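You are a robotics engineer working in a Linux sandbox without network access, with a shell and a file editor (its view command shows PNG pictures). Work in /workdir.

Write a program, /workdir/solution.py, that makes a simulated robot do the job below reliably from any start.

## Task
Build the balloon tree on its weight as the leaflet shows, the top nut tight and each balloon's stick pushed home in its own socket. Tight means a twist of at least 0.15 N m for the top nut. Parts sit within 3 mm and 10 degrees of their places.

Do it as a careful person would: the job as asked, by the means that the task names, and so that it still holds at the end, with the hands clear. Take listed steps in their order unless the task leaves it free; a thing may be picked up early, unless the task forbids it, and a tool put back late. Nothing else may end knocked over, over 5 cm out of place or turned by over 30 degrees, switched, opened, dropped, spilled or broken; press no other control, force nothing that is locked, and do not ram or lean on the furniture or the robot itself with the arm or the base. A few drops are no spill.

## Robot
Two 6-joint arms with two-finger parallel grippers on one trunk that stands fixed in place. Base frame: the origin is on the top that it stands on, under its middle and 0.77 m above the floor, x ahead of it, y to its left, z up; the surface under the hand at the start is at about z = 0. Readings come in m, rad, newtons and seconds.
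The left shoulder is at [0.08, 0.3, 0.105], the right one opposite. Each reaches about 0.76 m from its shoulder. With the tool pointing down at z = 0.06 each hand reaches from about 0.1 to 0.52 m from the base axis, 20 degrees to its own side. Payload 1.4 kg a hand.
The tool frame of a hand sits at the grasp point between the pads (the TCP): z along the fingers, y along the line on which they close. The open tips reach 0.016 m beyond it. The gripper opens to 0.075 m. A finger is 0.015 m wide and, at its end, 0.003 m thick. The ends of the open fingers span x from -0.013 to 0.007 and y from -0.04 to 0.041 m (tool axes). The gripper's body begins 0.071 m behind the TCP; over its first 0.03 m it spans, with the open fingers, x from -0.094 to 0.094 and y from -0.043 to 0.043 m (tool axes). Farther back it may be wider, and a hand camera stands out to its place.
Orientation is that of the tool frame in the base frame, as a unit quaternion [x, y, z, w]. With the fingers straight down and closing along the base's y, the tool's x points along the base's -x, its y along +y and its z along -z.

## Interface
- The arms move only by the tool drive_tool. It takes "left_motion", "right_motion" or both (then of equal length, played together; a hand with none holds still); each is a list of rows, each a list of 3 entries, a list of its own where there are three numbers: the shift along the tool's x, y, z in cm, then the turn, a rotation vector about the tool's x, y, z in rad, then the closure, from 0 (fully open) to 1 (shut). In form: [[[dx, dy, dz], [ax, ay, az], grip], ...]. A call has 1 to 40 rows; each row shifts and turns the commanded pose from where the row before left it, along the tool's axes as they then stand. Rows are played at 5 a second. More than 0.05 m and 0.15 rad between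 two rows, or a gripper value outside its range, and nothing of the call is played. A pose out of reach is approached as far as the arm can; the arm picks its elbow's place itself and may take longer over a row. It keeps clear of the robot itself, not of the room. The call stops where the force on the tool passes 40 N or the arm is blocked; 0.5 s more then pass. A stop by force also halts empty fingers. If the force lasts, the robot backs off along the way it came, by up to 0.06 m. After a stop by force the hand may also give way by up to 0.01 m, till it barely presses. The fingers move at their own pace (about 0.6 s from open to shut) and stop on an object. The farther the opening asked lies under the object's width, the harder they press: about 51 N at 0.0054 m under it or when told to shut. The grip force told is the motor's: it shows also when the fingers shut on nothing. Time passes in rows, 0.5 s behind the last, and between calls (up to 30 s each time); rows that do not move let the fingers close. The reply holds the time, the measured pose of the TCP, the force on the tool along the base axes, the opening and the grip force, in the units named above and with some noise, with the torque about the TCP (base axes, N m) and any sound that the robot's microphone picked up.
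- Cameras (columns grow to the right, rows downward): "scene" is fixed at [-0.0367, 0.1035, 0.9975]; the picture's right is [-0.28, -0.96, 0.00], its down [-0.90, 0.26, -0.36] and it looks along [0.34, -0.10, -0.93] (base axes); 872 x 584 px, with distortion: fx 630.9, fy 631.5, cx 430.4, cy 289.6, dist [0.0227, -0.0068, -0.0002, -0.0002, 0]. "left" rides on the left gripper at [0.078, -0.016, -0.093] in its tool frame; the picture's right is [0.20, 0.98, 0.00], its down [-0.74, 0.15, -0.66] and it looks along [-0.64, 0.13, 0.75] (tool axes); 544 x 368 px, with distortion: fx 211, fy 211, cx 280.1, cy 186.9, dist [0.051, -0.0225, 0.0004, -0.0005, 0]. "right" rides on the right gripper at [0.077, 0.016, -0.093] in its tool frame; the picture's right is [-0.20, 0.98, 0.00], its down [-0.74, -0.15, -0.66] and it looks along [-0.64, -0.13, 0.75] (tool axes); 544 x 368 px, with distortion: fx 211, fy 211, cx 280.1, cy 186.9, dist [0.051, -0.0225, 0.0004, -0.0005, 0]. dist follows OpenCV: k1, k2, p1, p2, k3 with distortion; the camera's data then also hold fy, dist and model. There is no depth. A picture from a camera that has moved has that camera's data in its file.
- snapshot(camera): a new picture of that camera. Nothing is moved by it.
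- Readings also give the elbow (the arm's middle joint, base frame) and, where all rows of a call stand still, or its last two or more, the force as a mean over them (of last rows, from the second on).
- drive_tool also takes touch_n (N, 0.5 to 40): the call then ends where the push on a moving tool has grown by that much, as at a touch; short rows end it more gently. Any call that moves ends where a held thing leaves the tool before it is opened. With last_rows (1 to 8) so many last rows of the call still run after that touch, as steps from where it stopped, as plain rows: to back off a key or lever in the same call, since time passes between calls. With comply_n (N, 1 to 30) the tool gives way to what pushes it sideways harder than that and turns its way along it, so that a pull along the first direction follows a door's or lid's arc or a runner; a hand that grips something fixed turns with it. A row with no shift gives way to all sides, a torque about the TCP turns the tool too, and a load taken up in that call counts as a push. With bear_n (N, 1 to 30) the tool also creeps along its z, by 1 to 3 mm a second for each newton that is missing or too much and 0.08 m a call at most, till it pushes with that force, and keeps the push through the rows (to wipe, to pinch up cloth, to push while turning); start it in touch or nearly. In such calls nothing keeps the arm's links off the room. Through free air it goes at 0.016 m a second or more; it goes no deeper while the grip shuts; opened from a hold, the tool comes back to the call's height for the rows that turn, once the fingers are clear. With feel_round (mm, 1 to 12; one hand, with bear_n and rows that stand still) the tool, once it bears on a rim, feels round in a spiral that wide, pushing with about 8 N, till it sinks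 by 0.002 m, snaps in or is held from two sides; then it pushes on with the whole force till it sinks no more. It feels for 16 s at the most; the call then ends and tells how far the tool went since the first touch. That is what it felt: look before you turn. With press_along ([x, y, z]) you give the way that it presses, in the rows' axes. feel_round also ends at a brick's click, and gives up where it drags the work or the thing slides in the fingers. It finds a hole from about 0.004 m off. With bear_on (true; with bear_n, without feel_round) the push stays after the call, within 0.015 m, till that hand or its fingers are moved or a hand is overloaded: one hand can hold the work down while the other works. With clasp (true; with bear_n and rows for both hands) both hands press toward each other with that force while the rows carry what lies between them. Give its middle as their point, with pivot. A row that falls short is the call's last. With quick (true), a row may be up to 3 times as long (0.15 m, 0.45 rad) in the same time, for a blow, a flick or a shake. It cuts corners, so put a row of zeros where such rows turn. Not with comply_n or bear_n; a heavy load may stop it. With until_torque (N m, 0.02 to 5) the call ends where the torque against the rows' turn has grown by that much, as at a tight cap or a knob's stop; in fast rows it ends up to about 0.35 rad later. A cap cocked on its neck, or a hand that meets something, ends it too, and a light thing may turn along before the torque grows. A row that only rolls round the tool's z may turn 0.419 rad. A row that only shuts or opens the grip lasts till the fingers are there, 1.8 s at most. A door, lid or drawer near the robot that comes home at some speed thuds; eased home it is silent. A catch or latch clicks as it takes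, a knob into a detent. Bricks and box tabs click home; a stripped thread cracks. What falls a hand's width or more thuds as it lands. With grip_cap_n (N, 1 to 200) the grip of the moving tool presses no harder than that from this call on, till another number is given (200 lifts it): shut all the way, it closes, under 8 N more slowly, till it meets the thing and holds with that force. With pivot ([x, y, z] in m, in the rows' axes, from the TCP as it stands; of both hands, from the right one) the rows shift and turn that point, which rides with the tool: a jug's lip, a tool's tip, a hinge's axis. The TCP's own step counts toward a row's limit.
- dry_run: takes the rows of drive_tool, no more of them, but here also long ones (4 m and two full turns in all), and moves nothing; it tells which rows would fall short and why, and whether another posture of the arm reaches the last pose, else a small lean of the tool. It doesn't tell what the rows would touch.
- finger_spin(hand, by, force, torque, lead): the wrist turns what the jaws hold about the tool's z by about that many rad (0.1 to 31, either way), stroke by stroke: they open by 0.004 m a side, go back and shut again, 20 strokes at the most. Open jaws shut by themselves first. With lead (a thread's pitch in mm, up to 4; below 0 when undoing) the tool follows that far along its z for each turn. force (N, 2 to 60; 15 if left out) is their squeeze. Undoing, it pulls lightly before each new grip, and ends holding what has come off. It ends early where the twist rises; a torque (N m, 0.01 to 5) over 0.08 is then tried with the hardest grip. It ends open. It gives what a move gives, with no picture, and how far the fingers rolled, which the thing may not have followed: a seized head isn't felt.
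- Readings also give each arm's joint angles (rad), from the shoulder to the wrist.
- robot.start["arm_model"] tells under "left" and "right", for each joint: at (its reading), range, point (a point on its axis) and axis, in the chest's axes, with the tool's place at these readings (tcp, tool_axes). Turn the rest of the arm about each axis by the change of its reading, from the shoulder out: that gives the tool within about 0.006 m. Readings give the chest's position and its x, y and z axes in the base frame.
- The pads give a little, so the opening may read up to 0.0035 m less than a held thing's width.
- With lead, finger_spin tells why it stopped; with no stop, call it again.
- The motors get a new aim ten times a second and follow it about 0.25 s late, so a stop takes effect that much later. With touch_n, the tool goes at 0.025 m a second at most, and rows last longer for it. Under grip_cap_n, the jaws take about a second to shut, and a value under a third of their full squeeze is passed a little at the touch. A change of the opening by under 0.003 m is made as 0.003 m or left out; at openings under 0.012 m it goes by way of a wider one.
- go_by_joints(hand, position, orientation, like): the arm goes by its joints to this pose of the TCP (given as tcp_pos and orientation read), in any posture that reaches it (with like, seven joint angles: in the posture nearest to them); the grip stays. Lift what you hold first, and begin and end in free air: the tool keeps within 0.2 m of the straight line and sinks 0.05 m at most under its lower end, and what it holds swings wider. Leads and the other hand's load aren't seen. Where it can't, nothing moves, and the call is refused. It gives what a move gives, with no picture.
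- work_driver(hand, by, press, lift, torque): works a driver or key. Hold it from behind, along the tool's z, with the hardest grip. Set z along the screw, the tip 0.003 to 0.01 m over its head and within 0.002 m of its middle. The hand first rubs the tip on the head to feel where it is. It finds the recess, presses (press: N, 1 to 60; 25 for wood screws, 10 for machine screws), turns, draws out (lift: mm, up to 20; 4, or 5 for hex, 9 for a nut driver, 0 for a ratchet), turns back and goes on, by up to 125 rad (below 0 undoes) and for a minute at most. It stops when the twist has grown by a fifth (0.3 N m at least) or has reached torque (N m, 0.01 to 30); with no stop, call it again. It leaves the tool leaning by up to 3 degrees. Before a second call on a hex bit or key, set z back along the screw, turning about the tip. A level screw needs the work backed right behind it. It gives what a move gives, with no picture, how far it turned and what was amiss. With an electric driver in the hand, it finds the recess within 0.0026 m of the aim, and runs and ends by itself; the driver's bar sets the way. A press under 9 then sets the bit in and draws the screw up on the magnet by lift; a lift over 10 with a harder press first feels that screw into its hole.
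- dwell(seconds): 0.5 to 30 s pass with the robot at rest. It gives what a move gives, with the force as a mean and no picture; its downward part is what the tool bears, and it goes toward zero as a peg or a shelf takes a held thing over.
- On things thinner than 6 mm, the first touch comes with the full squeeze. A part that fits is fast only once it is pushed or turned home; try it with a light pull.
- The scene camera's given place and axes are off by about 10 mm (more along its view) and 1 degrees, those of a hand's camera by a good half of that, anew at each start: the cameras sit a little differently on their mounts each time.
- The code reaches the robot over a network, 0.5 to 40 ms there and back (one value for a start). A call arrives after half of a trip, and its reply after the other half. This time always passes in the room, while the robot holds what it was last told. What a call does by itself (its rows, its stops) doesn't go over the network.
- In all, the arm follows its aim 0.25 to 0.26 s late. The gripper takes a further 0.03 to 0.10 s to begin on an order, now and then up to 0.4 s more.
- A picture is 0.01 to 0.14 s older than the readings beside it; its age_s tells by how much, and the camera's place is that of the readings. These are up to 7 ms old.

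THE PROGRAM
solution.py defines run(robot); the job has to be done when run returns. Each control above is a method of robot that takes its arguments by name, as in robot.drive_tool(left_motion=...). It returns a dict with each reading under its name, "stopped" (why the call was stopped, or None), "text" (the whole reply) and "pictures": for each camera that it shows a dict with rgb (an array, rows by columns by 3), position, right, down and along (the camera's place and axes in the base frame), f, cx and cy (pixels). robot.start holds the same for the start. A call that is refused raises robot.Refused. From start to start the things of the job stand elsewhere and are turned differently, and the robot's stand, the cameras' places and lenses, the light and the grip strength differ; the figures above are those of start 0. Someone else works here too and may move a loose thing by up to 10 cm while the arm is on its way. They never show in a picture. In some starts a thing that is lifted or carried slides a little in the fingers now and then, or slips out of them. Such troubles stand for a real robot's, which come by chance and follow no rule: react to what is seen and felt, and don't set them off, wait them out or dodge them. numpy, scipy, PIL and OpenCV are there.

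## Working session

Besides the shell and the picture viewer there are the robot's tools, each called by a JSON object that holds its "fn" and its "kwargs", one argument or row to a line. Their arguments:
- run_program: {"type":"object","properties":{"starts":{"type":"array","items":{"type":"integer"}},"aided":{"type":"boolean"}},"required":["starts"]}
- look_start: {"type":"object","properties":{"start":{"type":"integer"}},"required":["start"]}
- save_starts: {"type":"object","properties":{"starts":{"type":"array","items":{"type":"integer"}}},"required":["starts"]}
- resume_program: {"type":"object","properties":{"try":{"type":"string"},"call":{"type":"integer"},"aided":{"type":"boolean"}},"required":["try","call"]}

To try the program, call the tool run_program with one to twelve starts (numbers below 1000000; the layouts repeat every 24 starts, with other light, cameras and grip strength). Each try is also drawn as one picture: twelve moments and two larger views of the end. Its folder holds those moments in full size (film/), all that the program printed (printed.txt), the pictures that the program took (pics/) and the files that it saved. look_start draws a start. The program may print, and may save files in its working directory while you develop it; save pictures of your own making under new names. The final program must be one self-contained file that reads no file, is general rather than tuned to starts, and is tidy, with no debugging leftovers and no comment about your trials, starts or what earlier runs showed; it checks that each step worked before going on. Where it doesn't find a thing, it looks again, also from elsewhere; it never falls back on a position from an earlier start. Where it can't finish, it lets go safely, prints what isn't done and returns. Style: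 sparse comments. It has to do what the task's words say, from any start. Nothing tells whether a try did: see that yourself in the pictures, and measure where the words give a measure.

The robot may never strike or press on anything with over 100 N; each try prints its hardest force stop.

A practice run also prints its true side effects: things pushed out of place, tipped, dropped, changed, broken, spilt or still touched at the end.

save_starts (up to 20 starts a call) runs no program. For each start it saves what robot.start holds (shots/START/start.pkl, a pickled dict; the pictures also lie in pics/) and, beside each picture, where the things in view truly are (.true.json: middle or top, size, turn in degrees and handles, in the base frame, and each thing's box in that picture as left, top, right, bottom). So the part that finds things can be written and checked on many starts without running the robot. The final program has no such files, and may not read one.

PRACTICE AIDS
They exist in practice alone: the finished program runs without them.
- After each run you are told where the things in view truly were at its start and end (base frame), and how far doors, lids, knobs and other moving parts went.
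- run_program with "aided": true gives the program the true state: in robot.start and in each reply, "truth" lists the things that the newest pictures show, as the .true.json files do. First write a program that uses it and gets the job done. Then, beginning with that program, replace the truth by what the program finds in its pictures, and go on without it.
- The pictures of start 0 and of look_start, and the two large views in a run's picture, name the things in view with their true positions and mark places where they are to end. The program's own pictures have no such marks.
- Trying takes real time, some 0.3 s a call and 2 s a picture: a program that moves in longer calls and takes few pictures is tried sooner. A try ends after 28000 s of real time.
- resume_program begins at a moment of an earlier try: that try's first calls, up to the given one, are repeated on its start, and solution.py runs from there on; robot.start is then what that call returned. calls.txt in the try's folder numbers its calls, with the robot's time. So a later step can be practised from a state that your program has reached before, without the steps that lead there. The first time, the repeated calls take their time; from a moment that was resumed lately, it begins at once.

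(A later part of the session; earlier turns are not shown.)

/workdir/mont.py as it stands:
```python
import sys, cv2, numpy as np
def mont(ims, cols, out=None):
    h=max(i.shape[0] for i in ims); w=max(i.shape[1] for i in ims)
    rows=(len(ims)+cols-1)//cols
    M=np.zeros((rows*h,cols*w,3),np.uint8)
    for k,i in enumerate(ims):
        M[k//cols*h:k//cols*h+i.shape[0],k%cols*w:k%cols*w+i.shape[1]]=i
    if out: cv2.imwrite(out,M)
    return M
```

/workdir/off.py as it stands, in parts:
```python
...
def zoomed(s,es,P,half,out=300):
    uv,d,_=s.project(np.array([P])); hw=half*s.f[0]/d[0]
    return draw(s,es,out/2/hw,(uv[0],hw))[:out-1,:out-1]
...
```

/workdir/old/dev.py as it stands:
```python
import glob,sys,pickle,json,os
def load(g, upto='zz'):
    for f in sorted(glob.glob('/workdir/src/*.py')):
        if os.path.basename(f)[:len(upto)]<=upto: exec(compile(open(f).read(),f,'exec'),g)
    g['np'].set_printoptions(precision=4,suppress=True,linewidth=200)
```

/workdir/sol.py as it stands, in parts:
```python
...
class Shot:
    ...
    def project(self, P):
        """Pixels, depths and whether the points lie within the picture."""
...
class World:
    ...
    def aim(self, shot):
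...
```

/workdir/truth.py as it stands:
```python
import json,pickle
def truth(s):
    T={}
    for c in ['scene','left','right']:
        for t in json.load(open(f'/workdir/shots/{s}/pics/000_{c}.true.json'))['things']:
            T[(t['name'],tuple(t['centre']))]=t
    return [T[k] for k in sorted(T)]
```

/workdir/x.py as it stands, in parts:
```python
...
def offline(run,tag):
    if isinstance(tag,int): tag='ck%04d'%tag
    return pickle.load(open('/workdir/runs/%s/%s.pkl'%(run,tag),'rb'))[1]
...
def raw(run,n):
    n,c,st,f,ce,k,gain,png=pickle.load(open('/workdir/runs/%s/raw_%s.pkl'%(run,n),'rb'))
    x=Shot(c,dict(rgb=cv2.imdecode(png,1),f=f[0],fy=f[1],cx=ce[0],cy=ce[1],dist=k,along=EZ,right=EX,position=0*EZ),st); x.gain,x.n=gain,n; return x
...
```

{"fn": "run_program", "kwargs": {
  "starts": [6,10,13,14,17,20,21,22,23,0],
  "aided": true
}}

```text
start 6: the program ran to its end; ended at 1437 s after 1004 calls; force stops 0; side effects: none; picture: runs/040_start6/film.png
truly, at the start (base frame, m): balloon weight middle [0.283, -0.025, 0.064], turned 71.0 degrees; pegged bow middle [0.22, -0.327, 0.02], turned -142.0 degrees; spacer sleeve middle [0.284, -0.241, 0.03], turned 12.0 degrees; four-socket hub middle [0.377, -0.175, 0.032], turned -89.0 degrees; spacer sleeve middle [0.448, -0.032, 0.012], turned 81.0 degrees; two-socket hub middle [0.291, -0.176, 0.031], turned -89.0 degrees; pink heart balloon middle [0.265, 0.301, 0.073], turned -70.0 degrees; pink heart balloon middle [0.345, 0.163, 0.073], turned -85.0 degrees; teal round balloon middle [0.342, 0.368, 0.022], turned 167.0 degrees; teal round balloon middle [0.415, 0.201, 0.076], turned -85.0 degrees; purple heart balloon middle [0.161, 0.118, 0.012], turned 4.0 degrees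; purple heart balloon middle [0.337, 0.271, 0.073], turned -85.0 degrees; gold star balloon middle [0.416, 0.307, 0.034], turned -71.0 degrees; top nut middle [0.222, -0.177, 0.035], turned -89.0 degrees; balloon block middle [0.306, 0.23, 0.011], turned -85.0 degrees; hub board middle [0.303, -0.213, 0.009], turned -89.0 degrees
truly, at the end (base frame, m): balloon weight middle [0.245, -0.02, 0.064], turned 17.0 degrees; pegged bow middle [0.259, -0.066, 0.042], turned -112.0 degrees; spacer sleeve middle [0.245, -0.02, 0.087], turned -34.0 degrees; four-socket hub middle [0.245, -0.02, 0.072], turned 16.0 degrees; spacer sleeve middle [0.245, -0.02, 0.046], turned 113.0 degrees; two-socket hub middle [0.245, -0.02, 0.111], turned -166.0 degrees; pink heart balloon middle [0.31, -0.055, 0.11], turned -155.0 degrees; pink heart balloon middle [0.21, -0.084, 0.109], turned -5.0 degrees; teal round balloon middle [0.283, 0.047, 0.111], turned -149.0 degrees; teal round balloon middle [0.179, 0.018, 0.111], turned -142.0 degrees; purple heart balloon middle [0.306, -0.005, 0.161], turned -8.0 degrees; purple heart balloon middle [0.185, -0.036, 0.162], turned 15.0 degrees; gold star balloon middle [0.245, -0.02, 0.198], turned -164.0 degrees; top nut middle [0.245, -0.02, 0.134], turned -126.0 degrees; hair roller middle [0.25, -0.754, 0.133], turned -180.0 degrees; hair roller middle [0.3, -0.754, 0.133], turned -180.0 degrees
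truly, parts that move: white drawer unit top drawer slides from 0 (shut) to 250 (open) mm: 0 at the start, 0 to 0 on the way, 0 at the end
Setback: the weight is not where it was
undone [] #1003 t1436 cpu 135 rss 298

start 10: the program ran to its end; ended at 1451 s after 1007 calls; force stops 0; side effects: none; picture: runs/040_start10/film.png
truly, at the start (base frame, m): balloon weight middle [0.267, -0.015, 0.064], turned -16.0 degrees; pegged bow middle [0.29, -0.327, 0.02], turned -113.0 degrees; spacer sleeve middle [0.354, -0.354, 0.011], turned -9.0 degrees; four-socket hub middle [0.402, -0.183, 0.032], turned -95.0 degrees; spacer sleeve middle [0.396, -0.075, 0.012], turned -121.0 degrees; two-socket hub middle [0.316, -0.175, 0.031], turned -95.0 degrees; pink heart balloon middle [0.247, 0.294, 0.073], turned -84.0 degrees; pink heart balloon middle [0.328, 0.159, 0.073], turned -84.0 degrees; teal round balloon middle [0.178, 0.25, 0.076], turned -89.0 degrees; teal round balloon middle [0.399, 0.201, 0.076], turned -86.0 degrees; purple heart balloon middle [0.19, 0.143, 0.073], turned -83.0 degrees; purple heart balloon middle [0.321, 0.264, 0.073], turned -95.0 degrees; gold star balloon middle [0.387, 0.308, 0.07], turned -84.0 degrees; top nut middle [0.24, -0.191, 0.031], turned 11.0 degrees; hub board middle [0.324, -0.213, 0.009], turned -95.0 degrees; balloon block middle [0.287, 0.225, 0.011], turned -84.0 degrees
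truly, at the end (base frame, m): balloon weight middle [0.267, -0.014, 0.064], turned -17.0 degrees; pegged bow middle [0.253, -0.061, 0.042], turned 163.0 degrees; spacer sleeve middle [0.267, -0.014, 0.087], turned 71.0 degrees; four-socket hub middle [0.267, -0.015, 0.072], turned -108.0 degrees; spacer sleeve middle [0.267, -0.015, 0.046], turned -52.0 degrees; two-socket hub middle [0.267, -0.015, 0.111], turned 161.0 degrees; pink heart balloon middle [0.3, -0.081, 0.109], turned -176.0 degrees; pink heart balloon middle [0.201, -0.048, 0.109], turned -40.0 degrees; teal round balloon middle [0.232, 0.052, 0.112], turned -10.0 degrees; teal round balloon middle [0.336, 0.019, 0.111], turned -41.0 degrees; purple heart balloon middle [0.326, -0.035, 0.161], turned -41.0 degrees; purple heart balloon middle [0.208, 0.006, 0.161], turned 139.0 degrees; gold star balloon middle [0.267, -0.014, 0.198], turned -14.0 degrees; top nut middle [0.267, -0.014, 0.134], turned -96.0 degrees; hair roller middle [0.25, -0.754, 0.133], turned 180.0 degrees; hair roller middle [0.3, -0.754, 0.133], turned 180.0 degrees
Setback: the fingers did not shut on the pink
Setback: the fingers did not shut on the pink
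Setback: the right arm was held up
undone [] #1007 t1451 cpu 142 rss 297

start 13: the program ran to its end; ended at 1605 s after 1058 calls; force stops 0; side effects: none; picture: runs/040_start13/film.png
truly, at the start (base frame, m): balloon weight middle [0.362, -0.001, 0.064], turned -37.0 degrees; pegged bow middle [0.23, -0.263, 0.025], turned -90.0 degrees; spacer sleeve middle [0.22, -0.322, 0.012], turned -40.0 degrees; four-socket hub middle [0.38, -0.181, 0.032], turned -90.0 degrees; spacer sleeve middle [0.475, -0.264, 0.012], turned 161.0 degrees; two-socket hub middle [0.262, -0.163, 0.031], turned 70.0 degrees; pink heart balloon middle [0.272, 0.318, 0.073], turned -90.0 degrees; pink heart balloon middle [0.344, 0.176, 0.073], turned -90.0 degrees; teal round balloon middle [0.154, 0.299, 0.012], turned 23.0 degrees; teal round balloon middle [0.416, 0.209, 0.076], turned -89.0 degrees; purple heart balloon middle [0.2, 0.175, 0.073], turned -90.0 degrees; purple heart balloon middle [0.348, 0.282, 0.073], turned -93.0 degrees; gold star balloon middle [0.412, 0.3, 0.034], turned 77.0 degrees; top nut middle [0.295, -0.33, 0.013], turned -77.0 degrees; balloon block middle [0.31, 0.246, 0.011], turned -90.0 degrees; hub board middle [0.305, -0.218, 0.009], turned -90.0 degrees
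truly, at the end (base frame, m): balloon weight middle [0.207, -0.02, 0.064], turned -33.0 degrees; pegged bow middle [0.181, -0.061, 0.042], turned 92.0 degrees; spacer sleeve middle [0.207, -0.021, 0.087], turned 111.0 degrees; four-socket hub middle [0.207, -0.02, 0.072], turned -34.0 degrees; two-socket hub middle [0.207, -0.02, 0.111], turned 144.0 degrees; pink heart balloon middle [0.221, -0.093, 0.109], turned 167.0 degrees; pink heart balloon middle [0.135, -0.034, 0.109], turned -56.0 degrees; teal round balloon middle [0.282, -0.005, 0.111], turned -55.0 degrees; teal round balloon middle [0.193, 0.055, 0.111], turned 168.0 degrees; purple heart balloon middle [0.157, 0.016, 0.162], turned -38.0 degrees; purple heart balloon middle [0.256, -0.058, 0.162], turned -36.0 degrees; gold star balloon middle [0.209, -0.018, 0.198], turned 147.0 degrees; top nut middle [0.207, -0.02, 0.134], turned -153.0 degrees; hair roller middle [0.25, -0.754, 0.133], turned -180.0 degrees; hair roller middle [0.3, -0.754, 0.133], turned -180.0 degrees; hair roller middle [0.35, -0.754, 0.133], turned -180.0 degrees
truly, parts that move: white drawer unit top drawer slides from 0 (shut) to 250 (open) mm: 0 at the start, 0 to 0 on the way, 0 at the end
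undone [] #1055 t1605 cpu 126 rss 299

start 14: the program ran to its end; ended at 1625 s after 1146 calls; force stops 0; side effects: none; picture: runs/040_start14/film.png
truly, at the start (base frame, m): balloon weight middle [0.256, -0.021, 0.064], turned 106.0 degrees; pegged bow middle [0.255, -0.328, 0.02], turned 36.0 degrees; spacer sleeve middle [0.305, -0.263, 0.03], turned -90.0 degrees; four-socket hub middle [0.38, -0.181, 0.032], turned -90.0 degrees; spacer sleeve middle [0.391, -0.118, 0.012], turned -7.0 degrees; two-socket hub middle [0.294, -0.181, 0.031], turned -90.0 degrees; pink heart balloon middle [0.271, 0.317, 0.073], turned -91.0 degrees; pink heart balloon middle [0.343, 0.174, 0.073], turned -90.0 degrees; teal round balloon middle [0.182, 0.66, 0.014], turned 11.0 degrees; teal round balloon middle [0.425, -0.055, 0.012], turned -167.0 degrees; purple heart balloon middle [0.2, 0.175, 0.073], turned -90.0 degrees; purple heart balloon middle [0.343, 0.283, 0.073], turned -90.0 degrees; gold star balloon middle [0.418, 0.318, 0.07], turned -88.0 degrees; top nut middle [0.225, -0.181, 0.035], turned -90.0 degrees; balloon block middle [0.309, 0.246, 0.011], turned -90.0 degrees; hub board middle [0.305, -0.218, 0.009], turned -90.0 degrees
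truly, at the end (base frame, m): balloon weight middle [0.219, 0.018, 0.064], turned 29.0 degrees; pegged bow middle [0.242, -0.024, 0.042], turned 56.0 degrees; spacer sleeve middle [0.22, 0.018, 0.046], turned -41.0 degrees; four-socket hub middle [0.219, 0.018, 0.072], turned -65.0 degrees; spacer sleeve middle [0.219, 0.018, 0.087], turned 31.0 degrees; two-socket hub middle [0.219, 0.018, 0.111], turned -152.0 degrees; pink heart balloon middle [0.289, -0.007, 0.109], turned -133.0 degrees; pink heart balloon middle [0.194, -0.052, 0.109], turned 3.0 degrees; teal round balloon middle [0.245, 0.09, 0.111], turned -176.0 degrees; teal round balloon middle [0.147, 0.043, 0.112], turned -142.0 degrees; purple heart balloon middle [0.274, 0.048, 0.161], turned -173.0 degrees; purple heart balloon middle [0.165, -0.013, 0.162], turned 25.0 degrees; gold star balloon middle [0.221, 0.016, 0.198], turned -152.0 degrees; top nut middle [0.219, 0.018, 0.134], turned -151.0 degrees; hair roller middle [0.25, -0.754, 0.133], turned -180.0 degrees; hair roller middle [0.3, -0.754, 0.133], turned -180.0 degrees
truly, parts that move: white drawer unit top drawer slides from 0 (shut) to 250 (open) mm: 0 at the start, 0 to 0 on the way, 0 at the end; white drawer unit middle drawer slides from 0 (shut) to 250 (open) mm: -0 at the start, -0 to -0 on the way, -0 at the end
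Setback: the weight is not where it was
Setback: the left arm was held up
undone [] #1146 t1625 cpu 146 rss 299

start 17: the program ran to its end; ended at 1284 s after 774 calls; force stops 0; side effects: none; picture: runs/040_start17/film.png
truly, at the start (base frame, m): balloon weight middle [0.312, 0.009, 0.064], turned -91.0 degrees; pegged bow middle [0.333, -0.323, 0.017], turned -6.0 degrees; spacer sleeve middle [0.294, -0.174, 0.03], turned -9.0 degrees; four-socket hub middle [0.38, -0.181, 0.032], turned -90.0 degrees; spacer sleeve middle [0.44, -0.125, 0.012], turned -157.0 degrees; two-socket hub middle [0.211, -0.339, 0.014], turned 151.0 degrees; pink heart balloon middle [0.269, 0.309, 0.073], turned -90.0 degrees; pink heart balloon middle [0.342, 0.167, 0.073], turned -90.0 degrees; teal round balloon middle [0.198, 0.273, 0.076], turned -90.0 degrees; teal round balloon middle [0.492, -0.059, 0.014], turned 6.0 degrees; purple heart balloon middle [0.198, 0.166, 0.073], turned -90.0 degrees; purple heart balloon middle [0.341, 0.275, 0.073], turned -90.0 degrees; gold star balloon middle [0.415, 0.309, 0.07], turned -88.0 degrees; top nut middle [0.285, -0.224, 0.031], turned 86.0 degrees; balloon block middle [0.308, 0.237, 0.011], turned -90.0 degrees; hub board middle [0.305, -0.218, 0.009], turned -90.0 degrees
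truly, at the end (base frame, m): balloon weight middle [0.19, 0.02, 0.064], turned -2.0 degrees; pegged bow middle [0.188, -0.028, 0.042], turned -70.0 degrees; spacer sleeve middle [0.191, 0.02, 0.047], turned 110.0 degrees; four-socket hub middle [0.191, 0.02, 0.072], turned -92.0 degrees; spacer sleeve middle [0.191, 0.02, 0.088], turned -102.0 degrees; two-socket hub middle [0.211, -0.339, 0.014], turned 151.0 degrees; pink heart balloon middle [0.269, 0.309, 0.073], turned -90.0 degrees; pink heart balloon middle [0.342, 0.167, 0.073], turned -90.0 degrees; teal round balloon middle [0.198, 0.273, 0.076], turned -90.0 degrees; teal round balloon middle [0.492, -0.059, 0.014], turned 6.0 degrees; purple heart balloon middle [0.198, 0.166, 0.073], turned -90.0 degrees; gold star balloon middle [0.415, 0.309, 0.07], turned -88.0 degrees; top nut middle [0.285, -0.224, 0.031], turned -94.0 degrees; hub board middle [0.305, -0.215, 0.009], turned -89.0 degrees; balloon block middle [0.308, 0.237, 0.011], turned -90.0 degrees; hair roller middle [0.25, -0.754, 0.133], turned -180.0 degrees
truly, parts that move: sand satin eyeshadow palette lid turns from 0 (shut) to 115 (open) degrees: -0 at the start, -0 to -0 on the way, -0 at the end
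Setback: the hub2 is not where it was
Setback: the hub2 is not where it was
Setback: the hub2 is not where it was
Setback: the hub2 is not where it was
Setback: the hub2 is not where it was
Setback: the hub2 is not where it was
Setback: the hub2 is not where it was
Setback: the hub2 is not where it was
Setback: the hub2 is not where it was
    if TROUBLE[0]>TROUBLE[1]: raise RuntimeError('too many setbacks')
                              ^^^^^^^^^^^^^^^^^^^^^^^^^^^^^^^^^^^^^^^
RuntimeError: too many setbacks

start 20: the program ran to its end; ended at 1454 s after 975 calls; force stops 0; side effects: none; picture: runs/040_start20/film.png
truly, at the start (base frame, m): balloon weight middle [0.258, -0.003, 0.064], turned -36.0 degrees; pegged bow middle [0.242, -0.321, 0.02], turned -134.0 degrees; spacer sleeve middle [0.361, -0.221, 0.03], turned 77.0 degrees; four-socket hub middle [0.388, -0.164, 0.032], turned -89.0 degrees; spacer sleeve middle [0.443, -0.306, 0.012], turned -136.0 degrees; two-socket hub middle [0.302, -0.165, 0.031], turned -89.0 degrees; pink heart balloon middle [0.266, 0.314, 0.073], turned -87.0 degrees; pink heart balloon middle [0.335, 0.171, 0.073], turned -91.0 degrees; teal round balloon middle [0.192, 0.282, 0.076], turned -91.0 degrees; teal round balloon middle [0.292, 0.068, 0.04], turned 121.0 degrees; purple heart balloon middle [0.19, 0.174, 0.073], turned -91.0 degrees; purple heart balloon middle [0.34, 0.279, 0.073], turned -148.0 degrees; gold star balloon middle [0.412, 0.312, 0.07], turned -91.0 degrees; top nut middle [0.256, -0.186, 0.031], turned -100.0 degrees; balloon block middle [0.302, 0.243, 0.011], turned -91.0 degrees; hub board middle [0.313, -0.202, 0.009], turned -89.0 degrees
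truly, at the end (base frame, m): balloon weight middle [0.259, -0.003, 0.064], turned -36.0 degrees; pegged bow middle [0.23, -0.041, 0.042], turned -128.0 degrees; four-socket hub middle [0.259, -0.002, 0.072], turned -37.0 degrees; spacer sleeve middle [0.258, -0.002, 0.087], turned -20.0 degrees; two-socket hub middle [0.259, -0.003, 0.111], turned -39.0 degrees; pink heart balloon middle [0.185, -0.012, 0.109], turned -60.0 degrees; pink heart balloon middle [0.269, -0.076, 0.109], turned 165.0 degrees; teal round balloon middle [0.335, 0.008, 0.111], turned -59.0 degrees; teal round balloon middle [0.248, 0.073, 0.112], turned 161.0 degrees; purple heart balloon middle [0.307, -0.042, 0.161], turned 119.0 degrees; purple heart balloon middle [0.211, 0.037, 0.161], turned 163.0 degrees; gold star balloon middle [0.258, -0.004, 0.198], turned 147.0 degrees; top nut middle [0.259, -0.003, 0.134], turned -101.0 degrees; hair roller middle [0.25, -0.754, 0.133], turned -180.0 degrees; hair roller middle [0.3, -0.754, 0.133], turned -180.0 degrees; hair roller middle [0.35, -0.754, 0.133], turned -180.0 degrees
Setback: no way was found to bring the left teal balloon in
undone [] #974 t1454 cpu 134 rss 303

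start 21: the program ran to its end; ended at 1472 s after 983 calls; force stops 0; side effects: none; picture: runs/040_start21/film.png
truly, at the start (base frame, m): balloon weight middle [0.306, 0.058, 0.064], turned -51.0 degrees; pegged bow middle [0.23, -0.213, 0.025], turned -90.0 degrees; spacer sleeve middle [0.282, -0.089, 0.03], turned -60.0 degrees; four-socket hub middle [0.38, -0.131, 0.032], turned -90.0 degrees; spacer sleeve middle [0.45, -0.157, 0.012], turned -151.0 degrees; two-socket hub middle [0.356, -0.242, 0.03], turned 74.0 degrees; pink heart balloon middle [0.272, 0.355, 0.073], turned -85.0 degrees; pink heart balloon middle [0.342, 0.216, 0.073], turned -74.0 degrees; teal round balloon middle [0.196, 0.32, 0.076], turned -89.0 degrees; teal round balloon middle [0.413, 0.248, 0.076], turned -89.0 degrees; purple heart balloon middle [0.197, 0.214, 0.073], turned -89.0 degrees; purple heart balloon middle [0.341, 0.32, 0.073], turned -67.0 degrees; gold star balloon middle [0.414, 0.358, 0.07], turned -89.0 degrees; top nut middle [0.257, -0.301, 0.013], turned -63.0 degrees; balloon block middle [0.307, 0.285, 0.011], turned -89.0 degrees; hub board middle [0.305, -0.168, 0.009], turned -90.0 degrees
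truly, at the end (base frame, m): balloon weight middle [0.306, 0.058, 0.064], turned -51.0 degrees; pegged bow middle [0.268, 0.028, 0.042], turned 102.0 degrees; four-socket hub middle [0.306, 0.058, 0.072], turned -53.0 degrees; spacer sleeve middle [0.305, 0.058, 0.087], turned 143.0 degrees; two-socket hub middle [0.306, 0.058, 0.111], turned 124.0 degrees; pink heart balloon middle [0.295, -0.015, 0.11], turned 142.0 degrees; pink heart balloon middle [0.233, 0.069, 0.109], turned -75.0 degrees; teal round balloon middle [0.382, 0.047, 0.111], turned -75.0 degrees; teal round balloon middle [0.317, 0.134, 0.111], turned -31.0 degrees; purple heart balloon middle [0.271, 0.109, 0.162], turned -52.0 degrees; purple heart balloon middle [0.342, 0.008, 0.161], turned 114.0 degrees; gold star balloon middle [0.305, 0.057, 0.198], turned -48.0 degrees; top nut middle [0.306, 0.058, 0.134], turned -31.0 degrees; hair roller middle [0.25, -0.704, 0.133], turned -180.0 degrees; hair roller middle [0.3, -0.704, 0.133], turned -180.0 degrees; hair roller middle [0.35, -0.704, 0.133], turned -180.0 degrees
truly, parts that move: white drawer unit top drawer slides from 0 (shut) to 250 (open) mm: 0 at the start, 0 to 0 on the way, 0 at the end; sand satin eyeshadow palette lid turns from 0 (shut) to 115 (open) degrees: -0 at the start, -0 to -0 on the way, -0 at the end
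undone [] #982 t1472 cpu 118 rss 292

start 22: the program ran to its end; ended at 1529 s after 1046 calls; force stops 0; side effects: none; picture: runs/040_start22/film.png
truly, at the start (base frame, m): balloon weight middle [0.254, -0.032, 0.064], turned 83.0 degrees; pegged bow middle [0.357, -0.317, 0.016], turned 117.0 degrees; spacer sleeve middle [0.305, -0.266, 0.03], turned -86.0 degrees; four-socket hub middle [0.375, -0.179, 0.032], turned -86.0 degrees; spacer sleeve middle [0.396, -0.055, 0.012], turned 157.0 degrees; two-socket hub middle [0.227, -0.286, 0.031], turned -2.0 degrees; pink heart balloon middle [0.278, 0.306, 0.073], turned -102.0 degrees; pink heart balloon middle [0.337, 0.156, 0.073], turned -94.0 degrees; teal round balloon middle [0.202, 0.277, 0.076], turned -94.0 degrees; teal round balloon middle [0.412, 0.187, 0.076], turned -94.0 degrees; purple heart balloon middle [0.149, 0.077, 0.012], turned -3.0 degrees; purple heart balloon middle [0.345, 0.266, 0.073], turned -94.0 degrees; gold star balloon middle [0.423, 0.293, 0.07], turned -94.0 degrees; top nut middle [0.247, -0.173, 0.031], turned -161.0 degrees; balloon block middle [0.309, 0.231, 0.011], turned -94.0 degrees; hub board middle [0.302, -0.221, 0.009], turned -86.0 degrees
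truly, at the end (base frame, m): balloon weight middle [0.284, -0.037, 0.064], turned 2.0 degrees; pegged bow middle [0.286, -0.085, 0.042], turned -67.0 degrees; spacer sleeve middle [0.284, -0.038, 0.087], turned -31.0 degrees; four-socket hub middle [0.285, -0.037, 0.072], turned -89.0 degrees; spacer sleeve middle [0.284, -0.037, 0.046], turned 140.0 degrees; two-socket hub middle [0.284, -0.038, 0.111], turned 179.0 degrees; pink heart balloon middle [0.233, -0.091, 0.109], turned -21.0 degrees; pink heart balloon middle [0.338, -0.088, 0.109], turned -157.0 degrees; teal round balloon middle [0.338, 0.017, 0.112], turned -14.0 degrees; teal round balloon middle [0.229, 0.015, 0.111], turned -157.0 degrees; purple heart balloon middle [0.222, -0.037, 0.161], turned 158.0 degrees; purple heart balloon middle [0.346, -0.038, 0.162], turned 178.0 degrees; gold star balloon middle [0.28, -0.038, 0.198], turned -177.0 degrees; top nut middle [0.284, -0.037, 0.134], turned 159.0 degrees; hair roller middle [0.25, -0.754, 0.133], turned -180.0 degrees; hair roller middle [0.3, -0.754, 0.133], turned -180.0 degrees
truly, parts that move: white drawer unit top drawer slides from 0 (shut) to 250 (open) mm: 0 at the start, 0 to 0 on the way, 0 at the end
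undone [] #1044 t1529 cpu 129 rss 299

start 23: the program ran to its end; ended at 875 s after 576 calls; force stops 0; side effects: none; picture: runs/040_start23/film.png
truly, at the start (base frame, m): balloon weight middle [0.258, -0.026, 0.064], turned 9.0 degrees; pegged bow middle [0.316, -0.401, 0.018], turned -53.0 degrees; spacer sleeve middle [0.299, -0.287, 0.03], turned -138.0 degrees; four-socket hub middle [0.38, -0.231, 0.032], turned -90.0 degrees; spacer sleeve middle [0.414, -0.289, 0.03], turned 45.0 degrees; two-socket hub middle [0.275, -0.198, 0.03], turned 90.0 degrees; pink heart balloon middle [0.271, 0.267, 0.073], turned -90.0 degrees; pink heart balloon middle [0.343, 0.124, 0.073], turned -90.0 degrees; teal round balloon middle [0.165, 0.172, 0.034], turned 81.0 degrees; teal round balloon middle [0.417, 0.16, 0.076], turned -90.0 degrees; purple heart balloon middle [0.2, 0.123, 0.073], turned -92.0 degrees; purple heart balloon middle [0.343, 0.233, 0.073], turned -90.0 degrees; gold star balloon middle [0.42, 0.267, 0.07], turned -90.0 degrees; top nut middle [0.228, -0.383, 0.013], turned -130.0 degrees; hub board middle [0.305, -0.268, 0.009], turned -90.0 degrees; balloon block middle [0.31, 0.196, 0.011], turned -90.0 degrees
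truly, at the end (base frame, m): balloon weight middle [0.258, -0.026, 0.064], turned 9.0 degrees; pegged bow middle [0.269, -0.072, 0.055], turned -24.0 degrees; spacer sleeve middle [0.299, -0.287, 0.03], turned -138.0 degrees; four-socket hub middle [0.258, -0.025, 0.072], turned -81.0 degrees; spacer sleeve middle [0.258, -0.026, 0.047], turned -29.0 degrees; two-socket hub middle [0.275, -0.198, 0.03], turned 90.0 degrees; pink heart balloon middle [0.271, 0.267, 0.073], turned -90.0 degrees; pink heart balloon middle [0.343, 0.124, 0.073], turned -90.0 degrees; teal round balloon middle [0.165, 0.172, 0.034], turned 81.0 degrees; teal round balloon middle [0.417, 0.16, 0.076], turned -90.0 degrees; purple heart balloon middle [0.2, 0.123, 0.073], turned -92.0 degrees; purple heart balloon middle [0.343, 0.233, 0.073], turned -90.0 degrees; gold star balloon middle [0.42, 0.267, 0.07], turned -90.0 degrees; top nut middle [0.228, -0.383, 0.013], turned -130.0 degrees; heat mat middle [0.314, 0.737, 0.004], turned -90.0 degrees; plum matte powder compact lid middle [0.324, 0.87, 0.022], turned to -0.0 degrees (shut 0.0, open 115.0)
truly, parts that move: plum matte powder compact lid turns from 0 (shut) to 115 (open) degrees: -0 at the start, -0 to -0 on the way, -0 at the end; wide acrylic chest bottom left drawer slides from 0 (shut) to 107 (open) mm: 0 at the start, 0 to 0 on the way, 0 at the end; wide acrylic chest top left drawer slides from 0 (shut) to 107 (open) mm: -0 at the start, -0 to -0 on the way, -0 at the end; wide acrylic chest bottom right drawer slides from 0 (shut) to 107 (open) mm: 0 at the start, 0 to 0 on the way, 0 at the end; wide acrylic chest top right drawer slides from 0 (shut) to 107 (open) mm: -0 at the start, -0 to -0 on the way, -0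 at the end
Setback: the bow has slid in the fingers
Setback: the bow is not in its place
Setback: the fingers did not shut on the bow
Setback: the fingers did not shut on the bow
Setback: the bow is not where it was
Setback: the bow is not where it was
Setback: the fingers did not shut on the bow
Setback: the bow is not where it was
Setback: the bow is not where it was
    if TROUBLE[0]>TROUBLE[1]: raise RuntimeError('too many setbacks')
                              ^^^^^^^^^^^^^^^^^^^^^^^^^^^^^^^^^^^^^^^
RuntimeError: too many setbacks

start 0: the program ran to its end; ended at 1524 s after 1015 calls; force stops 0; side effects: none; picture: runs/040_start0/film.png
truly, at the start (base frame, m): balloon weight middle [0.358, -0.004, 0.064], turned 22.0 degrees; pegged bow middle [0.281, -0.364, 0.018], turned -58.0 degrees; spacer sleeve middle [0.231, -0.2, 0.03], turned -76.0 degrees; four-socket hub middle [0.381, -0.173, 0.032], turned -88.0 degrees; spacer sleeve middle [0.426, -0.311, 0.011], turned -8.0 degrees; two-socket hub middle [0.233, -0.148, 0.031], turned 161.0 degrees; pink heart balloon middle [0.266, 0.308, 0.073], turned -86.0 degrees; pink heart balloon middle [0.351, 0.169, 0.073], turned -86.0 degrees; teal round balloon middle [0.198, 0.267, 0.076], turned -86.0 degrees; teal round balloon middle [0.445, 0.217, 0.034], turned 135.0 degrees; purple heart balloon middle [0.206, 0.159, 0.073], turned -86.0 degrees; purple heart balloon middle [0.341, 0.278, 0.073], turned -86.0 degrees; gold star balloon middle [0.412, 0.316, 0.07], turned -85.0 degrees; top nut middle [0.32, -0.419, 0.013], turned -88.0 degrees; balloon block middle [0.31, 0.238, 0.011], turned -86.0 degrees; hub board middle [0.307, -0.212, 0.009], turned -88.0 degrees
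truly, at the end (base frame, m): balloon weight middle [0.187, -0.021, 0.064], turned -16.0 degrees; pegged bow middle [0.174, -0.067, 0.042], turned 76.0 degrees; spacer sleeve middle [0.188, -0.021, 0.046], turned -102.0 degrees; four-socket hub middle [0.187, -0.021, 0.072], turned 72.0 degrees; spacer sleeve middle [0.188, -0.021, 0.087], turned -154.0 degrees; two-socket hub middle [0.187, -0.021, 0.111], turned 161.0 degrees; pink heart balloon middle [0.122, -0.054, 0.109], turned -40.0 degrees; pink heart balloon middle [0.221, -0.086, 0.109], turned -176.0 degrees; teal round balloon middle [0.255, 0.015, 0.111], turned -39.0 degrees; teal round balloon middle [0.152, 0.047, 0.111], turned -176.0 degrees; purple heart balloon middle [0.245, -0.043, 0.162], turned -16.0 degrees; purple heart balloon middle [0.128, 0.0, 0.161], turned -41.0 degrees; gold star balloon middle [0.188, -0.024, 0.198], turned -15.0 degrees; top nut middle [0.187, -0.021, 0.134], turned -7.0 degrees; hair roller middle [0.25, -0.754, 0.133], turned -180.0 degrees; hair roller middle [0.3, -0.754, 0.133], turned -180.0 degrees
truly, parts that move: white drawer unit top drawer slides from 0 (shut) to 250 (open) mm: 0 at the start, 0 to 0 on the way, 0 at the end
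Setback: the fingers did not shut on the purple
undone [] #1012 t1524 cpu 128 rss 299
```

```bash
cd /workdir; grep -n "hub2\|!!" runs/040_start17/log.txt | cut -c1-220 | head -50
```

```text
2:  gather (. . . . . . .) -> purple[198 165   5]/t2 purple[341 274   5]/t2 teal[ 497 -130   13]/t88 teal[197 273   5]/t1 pink[342 166   5]/t2 pink[269 309   5]/t2 star[413 310   3]/t0 bow[ 330 -322   12]/t0 nut[ 282 -22
139:examine hub2 #301 t430
142:  gather (. . .) {'hub2': 1} ->  missing {'hub2': 1} #308 t444 
143:  !! the hub2 is not where it was (in examine) #308 t444
150:    gather (. . . . . . .) -> hub2[ 215 -328   14]/t89 missing {} #359 t539 
152:examine hub2 #361 t543
154:  gather (. . .) {'hub2': 1} ->  missing {'hub2': 1} #366 t552 
155:  !! the hub2 is not where it was (in examine) #366 t552
162:    gather (. . . . . . .) -> hub2[ 215 -328   13]/t89 missing {} #417 t640 
164:examine hub2 #419 t644
166:  gather (. . .) {'hub2': 1} ->  missing {'hub2': 1} #424 t654 
167:  !! the hub2 is not where it was (in examine) #424 t654
174:    gather (. . . . . . .) -> hub2[ 215 -328   14]/t89 missing {} #475 t742 
176:examine hub2 #477 t746
178:  gather (. . .) {'hub2': 1} ->  missing {'hub2': 1} #482 t756 
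179:  !! the hub2 is not where it was (in examine) #482 t756
186:    gather (. . . . . . .) -> hub2[ 214 -328   14]/t89 missing {} #533 t844 
188:examine hub2 #535 t848
190:  gather (. . .) {'hub2': 1} ->  missing {'hub2': 1} #540 t858 
191:  !! the hub2 is not where it was (in examine) #540 t858
198:    gather (. . . . . . .) -> hub2[ 214 -328   14]/t89 missing {} #591 t947 
200:examine hub2 #593 t951
202:  gather (. . .) {'hub2': 1} ->  missing {'hub2': 1} #598 t963 
203:  !! the hub2 is not where it was (in examine) #598 t963
210:    gather (. . . . . . .) -> hub2[ 214 -328   14]/t89 missing {} #649 t1050 
212:examine hub2 #651 t1055
214:  gather (. . .) {'hub2': 1} ->  missing {'hub2': 1} #657 t1068 
215:  !! the hub2 is not where it was (in examine) #657 t1068
222:    gather (. . . . . . .) -> hub2[ 214 -328   14]/t89 missing {} #708 t1159 
224:examine hub2 #710 t1165
226:  gather (. . .) {'hub2': 1} ->  missing {'hub2': 1} #715 t1176 
227:  !! the hub2 is not where it was (in examine) #715 t1176
234:    gather (. . . . . . .) -> hub2[ 214 -328   13]/t89 missing {} #766 t1266 
236:examine hub2 #768 t1272
238:  gather (. . .) {'hub2': 1} ->  missing {'hub2': 1} #773 t1280 
239:  !! the hub2 is not where it was (in examine) #773 t1280
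```

```bash
cd /workdir && grep -v "^ *look\|^ *load\|== ck" runs/040_start23/log.txt | cut -c1-250 | head -90
```

```text
survey  #0 t0
  gather (. . . . . . .) -> purple[202 126   5]/t2 purple[345 234   5]/t1 teal[ 96 187  26]/t83 teal[418 160   5]/t1 pink[346 127   5]/t2 pink[273 269   5]/t2 star[420 268   4]/t1 bow[ 314 -393   23]/t131 nut[ 227 -381   13]/t89 hub4[ 380 -230   18]/
stand_weight  #48 t96
  best_stand  -> [258 -24   0] yaw 8 from [258 -24   0] yaw 8, [0.66 0.61 0.91 0.69 0.91 0.91 0.79 0.86 0.89 0.91 0.91 0.81 0.86] #48 t96 cpu14
examine bow #50 t112
  gather (. . .) {'bow': 1} -> bow[ 312 -404   12]/t39 missing {} #56 t120 
examine sleeve #58 t122
  gather (. . .) {'sleeve': 1} -> sleeve[ 298 -286   30]/t0 missing {} #63 t130 
examine sleeve #65 t133
  gather (. . .) {'sleeve': 1} -> sleeve[ 413 -289   30]/t0 missing {} #70 t143 
choose (<lower sleeve> <bow>) (bow sleeve sleeve) ((False 0 14) (False 0.001 40)) -> (<lower sleeve> sleeve right body/a-35/z4 [ 413 -289   30] None) #72 t145 
take right sleeve body/a-35/z4 [ 413 -289   30] 200 #72 t145
  grip right sleeve body/a-35/z4 [0 0 0] (right) 200 -> gap20.7 F[0 0 2] #80 t157 
fetched block 0/0.00 board 61/0.56
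choose (<lower sleeve> <bow>) (sleeve) ((False 0 14) (False 0.001 40)) -> (<lower sleeve> sleeve right held/a36/z0 None None) #84 t161 
put right <lower sleeve> #84 t161
  line_up right <lower sleeve> [0 0 0] (left right) -> rel[-0.2  0.3 95.9 -0.4  0.4  0.6] gap20.7 F[-1  4  1] #96 t184 
    feel_in True -0.2,0.2,3.3 -0.5,0.0,0.7 -0.4,-0.2,-4.0 -0.3,0.0,-7.3 gap20.7 F[ 0 -2  0] #99 t187
    feel_in True -0.3,0.0,4.3 -0.3,-0.3,2.3 -0.3,-0.5,0.1 -0.3,-0.2,-4.5 -0.2,0.0,-6.6 gap20.7 F[0 0 3] #103 t190
    sink right <lower sleeve> [0 0 0] 0.0746 3 -> True rel[ 0.2 -0.1 73.  -0.7  0.2  0.1] gap20.7 F[0 6 2] #104 t191 
    sink right <lower sleeve> [0 0 0] 0 3 -> True rel[-0.  -0.5  0.1  0.1 -0.2 -0.3] gap20.7 F[-1  1  3] #105 t195 
  slide_home right <lower sleeve> [0 0 0] (left right) -> True rel[ 0.5 -0.4  0.7  0.2 -0.1 -0.2] gap20.7 F[ 1 -2  1] #109 t196 
  -> off [-0.  -0.2  1.5  0.8 -0.6  0.1] TRUE weight [258, -26, 64] y9.0 t0 | sleeve [299, -287, 30] y-138.0 t0 | sleeve [258, -26, 47] y-29.0 t0  
choose (<bow>) (bow) ((False 0 14) (False 0.001 40)) -> (<bow> bow right dome/a-35/z8 [ 313 -405   12] None) #117 t202 
take right bow dome/a-35/z8 [ 313 -405   12] 200 #117 t202
  grip right bow dome/a-35/z8 [0 0 0] (right) 200 -> gap37.1 F[ 4 -2  0] #126 t221 
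fetched block 0/0.00 board 32/0.39
choose (<bow>) (bow) ((False 0 14) (False 0.001 40)) -> (<bow> bow right held/a0/z0 None None) #130 t225 
put right <bow> #130 t225
  line_up right <bow> [0 0 0] (left right) -> rel[ 0.2 -0.2 14.3 -0.1  0.7  1.2] gap36.7 F[-4 -1  0] #148 t253 
    feel_in False 0.0,-0.2,1.8 0.2,-0.5,-0.9 0.1,-0.8,-2.0 0.1,-1.0,-2.6 -0.7,-0.0,-1.6 -0.8,0.4,-2.3 -0.2,-2.7,-2.7 -0.5,-0.8,-1.0 -0.1,0.3,-2.4 -0.1,-0.7,-2.8 0.3,-2.3,-2.8 -0.2,-1.2,-1.9 -0.1,-0.7,-2.5 -1.5,0.6,-1.0 -0.9,1.5,-2.0 0.8,-1.2,-2.3 0.1
  slide_home right <bow> [0 0 0] (left right) -> False rel[-0.5  0.2 11.1 -1.3 -1.5  0.9] gap35.7 F[ 4  0 -2] #170 t270 
  !! the bow has slid in the fingers (in put) #179 t285
recover  #180 t289
  locate weight -> False [258 -25   0] #185 t291 
choose (<bow>) (bow) ((False 0 14) (False 0.001 40)) -> (<bow> bow right held/a42/z0 None (dome/a-156/z8 [226 -18 220])) #186 t292 
hand_over right dome/a-156/z8 [226 -18 220] #186 t292
  grip left bow dome/a-156/z8 [0 0 0] (left right) -> gap37.1 F[-1  3  0] #201 t318 
    REFUSED after #202 go_by_joints: it found no way there; nothing moved [0.59, -0.23, 0.0, 1.92, 0.8, 0.6, -0.43]
choose (<bow>) (bow) ((False 0 14) (False 0.001 40)) -> (<bow> bow left held/a-148/z0 None (dome/a-35/z8 [433 -22 290])) #206 t322 
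hand_over left dome/a-35/z8 [433 -22 290] #206 t322
  grip right bow dome/a-35/z8 [0 0 0] (left right) -> gap38.1 F[-5 -4  0] #221 t345 
    REFUSED after #222 go_by_joints: it found no way there; nothing moved [0.38, 0.55, 0.0, 1.09, 0.98, 0.44, 1.83]
choose (<bow>) (bow) ((False 0 14) (False 0.001 40)) -> (<bow> bow right held/a0/z0 None None) #226 t349 
put right <bow> #226 t349
  line_up right <bow> [0 0 0] (left right) -> rel[-0.3  0.4 15.7 -0.  -0.3 -0.6] gap38.1 F[-2 -2 -1] #239 t378 
    feel_in True -0.3,0.4,3.2 -0.8,0.4,3.0 -0.2,0.4,2.1 1.5,0.6,-2.0 0.4,0.3,-4.5 -0.5,0.3,-6.8 gap38.1 F[-4 -2  0] #244 t382
    sink right <bow> [0 0 0] 0 1 -> True rel[ 0.3  0.2  2.6 -0.1  0.4  0.1] gap38.1 F[ 5 -1  2] #245 t383 
  slide_home right <bow> [0 0 0] (left right) -> True rel[ 0.4 -0.1  1.9  0.1 -0.2 -0. ] gap38.1 F[0 0 0] #249 t385 
  -> off [  0.1   0.1   0.4   0.1   0.2 179.6] TRUE weight [258, -26, 64] y9.0 t0 | bow [268, -74, 55] y-19.0 t180  
examine hub4 #257 t390
  gather (. . .) {'hub4': 1} -> hub4[ 379 -230   18]/t0 missing {} #263 t405 
choose (<four-socket hub>) (hub4) ((False 0 14) (False 0.001 40)) -> (<four-socket hub> hub4 right socket/a-11/z17 [ 379 -230   18] None) #265 t407 
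take right hub4 socket/a-11/z17 [ 379 -230   18] 200 #265 t407
  grip right hub4 socket/a-11/z17 [0 0 0] (right) 200 -> gap12.6 F[ 0 -1  2] #273 t416 
fetched block 58/0.63 board 45/0.59
choose (<four-socket hub>) (hub4) ((False 0 14) (False 0.001 40)) -> (<four-socket hub> hub4 right held/a-28/z0 None None) #277 t421 
put right <four-socket hub> #277 t421
  line_up right <four-socket hub> [0 0 0] (left right) -> rel[-0.9 -0.4 71.4 -0.3  0.4  0.3] gap12.6 F[3 4 2] #306 t457 
    feel_in True -0.9,-0.4,2.1 -0.6,-0.3,2.0 -0.4,0.2,-1.5 -0.5,0.4,-5.1 -0.7,0.4,-8.0 gap12.6 F[-1 -2  0] #310 t461
    sink right <four-socket hub> [0 0 0] 0.0513 3 -> True rel[ 0.7 -0.2 49.7 -0.2  0.  -0.2] gap12.6 F[4 4 4] #311 t463 
    sink right <four-socket hub> [0 0 0] 0 3 -> True rel[-0.1  0.3 -0.3  0.2 -0.1  0.3] gap12.6 F[-1 -1  6] #312 t465 
  slide_home right <four-socket hub> [0 0 0] (left right) -> True rel[-0.7  0.4 -0.  -0.   0.1 -0.3] gap12.6 F[0 1 2] #316 t467 
  -> off [ 0.1  0.4  0.2 -0.   0.4 -0.2] TRUE weight [258, -26, 64] y9.0 t0 | hub4 [258, -25, 72] y-81.0 t0  cpu3
inspect <bow> #324 t472
  !! the bow is not in its place (in inspect) #329 t483
recover  #330 t485
  locate weight -> False [258 -24   0] #335 t486 
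  take_stock  #335 t486
    tour  #335 t486
    gather (. . . . . . .) -> bow[201 656  13]/t39 missing {} #380 t574 
examine bow #382 t580
  gather (. . .) {'bow': 1} -> bow[212 662  12]/t38 missing {} #387 t590 
choose (<bow>) (bow) ((False 0 14) (False 0.001 40)) -> None effort #389 t593 
choose (<bow>) (bow) ((False 0.001 40)) -> None effort #389 t593 
choose (<bow>) (bow) ((False 0.001 40)) -> None effort #389 t593 
choose (<bow>) (bow) ((False 0.001 40)) -> None effort #389 t593 
choose (<bow>) (bow) ((False 0.001 40)) -> None effort #389 t593 
choose (<bow>) (bow) ((False 0.001 40)) -> None effort #389 t593 
choose (<bow>) (bow) ((False 0.001 40)) -> None effort #389 t593 
choose (<bow>) (bow) ((False 0.001 40)) -> None effort #389 t593 
choose (<bow>) (bow) ((False 0.001 40)) -> None effort #389 t593 
choose (<bow>) (bow) ((False 0.001 40)) -> None effort #389 t593 
choose (<bow>) (bow) ((True 0 14) (True 0.002 40)) -> (<bow> bow left dome/a11/z8 [212 661  12] None) spin effort #389 t593 
take left bow dome/a11/z8 [212 661  12] 200 #389 t593
    !! the fingers did not shut on the bow (in grip) #401 t611
recover  #401 t611
  relax moved left [0.012 0.   ] #402 t611
  locate weight -> False [259 -24   0] #406 t612 
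examine bow #408 t614
```

```bash
cd /workdir && cat t70.py | head -30; cat vw.py; python - <<'E'
from truth import truth
for s in range(40):
    for t in truth(s):
        if 'bow' in t['name'] and 'pegged' in t['name']: print(s,t['centre'],t.get('tilt'),t.get('size'))
E
ls runs/040_start23/raw_* | sed 's/.*raw_//;s/.pkl//' | sort -n | tr '\n' ' ' | cut -c1-700; sed -n '/^def bow_shape/,/^def /p' src/c_models.py
```

```text
import sys,cv2,numpy as np
from x import *
from mont import mont
# zoom on thing: run ck kind shots...
run,ck,kind=sys.argv[1:4]; ims=[]
job=offline(run,int(ck)); t=job.parts([kind])[0]
for k in sys.argv[4:]:
    a=cv2.imread('runs/%s/look_%s.jpg'%(run,k)); x=raw(run,k); job.world.aim(x)
    T=t.T if t.parent is None else job.world.stand(t.parent)@fk(t.parent,job.world.true_q(t.parent,x.stance[t.parent]))@t.T if t.parent in HANDS else job.where(t)
    p=apply(T,t.shape.middle); u=x.project(p[None]); u=(u[0] if isinstance(u,tuple) else u).reshape(-1)[:2]
    r=int(x.f[0]*0.04/norm(p-x.C[:3,3]))*2
    b=cv2.resize(x.rgb[...,::-1],(a.shape[1],a.shape[0]),interpolation=cv2.INTER_CUBIC); a=a[::-1,::-1]
    cx,cy=(u*2).astype(int)
    for i in (b,a): ims.append(cv2.resize(cv2.getRectSubPix(np.ascontiguousarray(i),(2*r,2*r),(int(cx),int(cy)))[::-1,::-1],(260,260),interpolation=cv2.INTER_CUBIC))
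mont(ims,6,'v/a.png')
import sys,cv2; from mont import mont
run=sys.argv[1]; ims=[cv2.imread('runs/%s/look_%s.jpg'%(run,k)) for k in sys.argv[2:]]
n=len(ims); s=.72 if n<=4 else .48
mont([cv2.resize(i,None,fx=s,fy=s,interpolation=cv2.INTER_AREA) for i in ims],2 if n<=4 else 3,'v/a.png')
0 [0.281, -0.364, 0.018] 129 [0.04, 0.038, 0.039]
1 [0.244, -0.319, 0.02] 180 [0.04, 0.038, 0.039]
2 [0.229, -0.318, 0.016] 39 [0.04, 0.038, 0.039]
3 [0.23, -0.263, 0.025] 0 [0.04, 0.038, 0.039]
4 [0.235, -0.217, 0.025] 0 [0.04, 0.038, 0.039]
5 [0.245, -0.195, 0.025] 0 [0.04, 0.038, 0.039]
6 [0.22, -0.327, 0.02] 0 [0.04, 0.038, 0.039]
7 [0.22, -0.261, 0.025] 0 [0.04, 0.038, 0.039]
8 [0.229, -0.328, 0.02] 0 [0.04, 0.038, 0.039]
9 [0.23, -0.313, 0.025] 0 [0.04, 0.038, 0.039]
10 [0.29, -0.327, 0.02] 0 [0.04, 0.038, 0.039]
11 [0.261, -0.378, 0.02] 0 [0.04, 0.038, 0.039]
12 [0.233, -0.28, 0.025] 0 [0.04, 0.038, 0.039]
13 [0.23, -0.263, 0.025] 0 [0.04, 0.038, 0.039]
14 [0.255, -0.328, 0.02] 0 [0.04, 0.038, 0.039]
15 [0.24, -0.28, 0.025] 0 [0.04, 0.038, 0.039]
16 [0.229, -0.301, 0.025] 0 [0.04, 0.038, 0.039]
17 [0.333, -0.323, 0.017] 37 [0.04, 0.038, 0.039]
18 [0.23, -0.263, 0.025] 0 [0.04, 0.038, 0.039]
19 [0.224, -0.373, 0.02] 0 [0.04, 0.038, 0.039]
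20 [0.242, -0.321, 0.02] 0 [0.04, 0.038, 0.039]
21 [0.23, -0.213, 0.025] 0 [0.04, 0.038, 0.039]
22 [0.357, -0.317, 0.016] 39 [0.04, 0.038, 0.039]
23 [0.316, -0.401, 0.018] 129 [0.04, 0.038, 0.039]
24 [0.281, -0.364, 0.018] 129 [0.04, 0.038, 0.039]
25 [0.244, -0.319, 0.02] 180 [0.04, 0.038, 0.039]
26 [0.229, -0.318, 0.016] 39 [0.04, 0.038, 0.039]
27 [0.23, -0.263, 0.025] 0 [0.04, 0.038, 0.039]
28 [0.235, -0.217, 0.025] 0 [0.04, 0.038, 0.039]
29 [0.245, -0.195, 0.025] 0 [0.04, 0.038, 0.039]
30 [0.22, -0.327, 0.02] 0 [0.04, 0.038, 0.039]
31 [0.22, -0.261, 0.025] 0 [0.04, 0.038, 0.039]
32 [0.229, -0.328, 0.02] 0 [0.04, 0.038, 0.039]
33 [0.23, -0.313, 0.025] 0 [0.04, 0.038, 0.039]
34 [0.29, -0.327, 0.02] 0 [0.04, 0.038, 0.039]
35 [0.261, -0.378, 0.02] 0 [0.04, 0.038, 0.039]
36 [0.233, -0.28, 0.025] 0 [0.04, 0.038, 0.039]
37 [0.23, -0.263, 0.025] 0 [0.04, 0.038, 0.039]
38 [0.255, -0.328, 0.02] 0 [0.04, 0.038, 0.039]
39 [0.24, -0.28, 0.025] 0 [0.04, 0.038, 0.039]
3s 5l 7l 9l 11l 13l 15l 17l 19l 21l 23l 26r 28r 30r 32r 34r 36r 38r 40r 42r 44r 46s 48s 50s 53r 55r 56s 58s 60r 62r 63s 65s 67r 69r 70s 72s 75r 77r 83r 89l 91l 92r 95l 96r 108l 109r 114l 115r 117s 121r 123r 129r 133l 136l 137r 144l 145r 147l 148r 173l 175l 177l 178r 179r 183s 184l 185r 189r 192l 193r 194l 195r 197l 198r 204l 205r 208l 212l 213r 214l 215r 217l 218r 224l 225r 232l 234l 235r 238l 239r 248l 249r 254l 255r 257s 260r 262r 263s 265s 268r 270r 276r 281l 283l 284r 291l 292r 298l 299r 305l 306r 315l 316r 321l 322r 324s 327r 329r 333s 334l 335r 339l 341l 343l 345l 347l 349l 351l 353l 355l 357l 360r 362r 364r 366r 368r 370r 372r 374r 376r 378r 380s 382s 384l 386l 387s 389s 392l 394l 404
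def bow_shape():
    s = Shape(0.002).solid(np.vstack([square(0.014, 0), square(0.014, 0.0015)]), 'plain', probes=0)
    s.probe(square(0.0115, 0), -EZ, 'white')
    s.solid(drum(0.003, -PEG, 0.003, 0.001, 12), 'plain', probes=0).probe([[0, 0, -0.011], [0, 0, -0.006]], -EZ, 'white')
    rings = ((0.015, 0.002), (0.02, 0.005), (0.019, 0.01), (0.0145, 0.019), (0.0065, 0.026))
    return s.solid(np.vstack([circle(r, z, 16) for r, z in rings]), 'red', 15e-4, False, probes=30).done(4)


HEART = np.array([[0, 69], [13, 80], [36, 103], [40.5, 112], [41, 124], [34, 133], [21, 138.5], [7, 134], [0, 122]]) / 1000
BELLY = {'pink': 0.108, 'purple': 0.108, 'teal': 0.105, 'star': 0.093}
STICK = 0.0525


def inflated(seam, apex):
```

```bash
cd /workdir && cat > t83.py <<'E'
import sys
from x import *
from mont import mont
from off import zoomed
# zoom at a point: run ck x y z half shots...
run,ck=sys.argv[1:3]; p=np.array(sys.argv[3:6],float)/1e3; half=float(sys.argv[6])/1e3; job=offline(run,int(ck)); ims=[]
for k in sys.argv[7:]:
    s=raw(run,k); job.world.aim(s)
    if s.project(p[None])[2][0]:
        im=zoomed(s,[],p,half,260); cv2.putText(im,k,(4,16),0,.55,(255,255,255),1); ims.append(im)
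mont(ims,6,'v/a.png')
E
export OMP_NUM_THREADS=1; python t83.py 040_start23 58 316 -401 18 35 53r 55r 56s 121r 123r 26r 28r 30r 32r 34r 36r 38r 40r 42r 44r 133l 136l; cp v/a.png v/b.png; python t83.py 040_start23 389 212 662 20 60 384l 386l 392l 394l 339l 341l 343l 345l 347l
```

```text
Traceback (most recent call last):
  File "/workdir/t83.py", line 6, in <module>
    run,ck=sys.argv[1:3]; p=np.array(sys.argv[3:6],float)/1e3; half=float(sys.argv[6])/1e3; job=offline(run,int(ck)); ims=[]
                                                                                                ~~~~~~~^^^^^^^^^^^^^
  File "/workdir/x.py", line 25, in offline
    return pickle.load(open('/workdir/runs/%s/%s.pkl'%(run,tag),'rb'))[1]
                       ~~~~^^^^^^^^^^^^^^^^^^^^^^^^^^^^^^^^^^^^^^^^^^
FileNotFoundError: [Errno 2] No such file or directory: '/workdir/runs/040_start23/ck0058.pkl'
Traceback (most recent call last):
  File "/workdir/t83.py", line 6, in <module>
    run,ck=sys.argv[1:3]; p=np.array(sys.argv[3:6],float)/1e3; half=float(sys.argv[6])/1e3; job=offline(run,int(ck)); ims=[]
                                                                                                ~~~~~~~^^^^^^^^^^^^^
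  File "/workdir/x.py", line 25, in offline
    return pickle.load(open('/workdir/runs/%s/%s.pkl'%(run,tag),'rb'))[1]
                       ~~~~^^^^^^^^^^^^^^^^^^^^^^^^^^^^^^^^^^^^^^^^^^
FileNotFoundError: [Errno 2] No such file or directory: '/workdir/runs/040_start23/ck0389.pkl'
```

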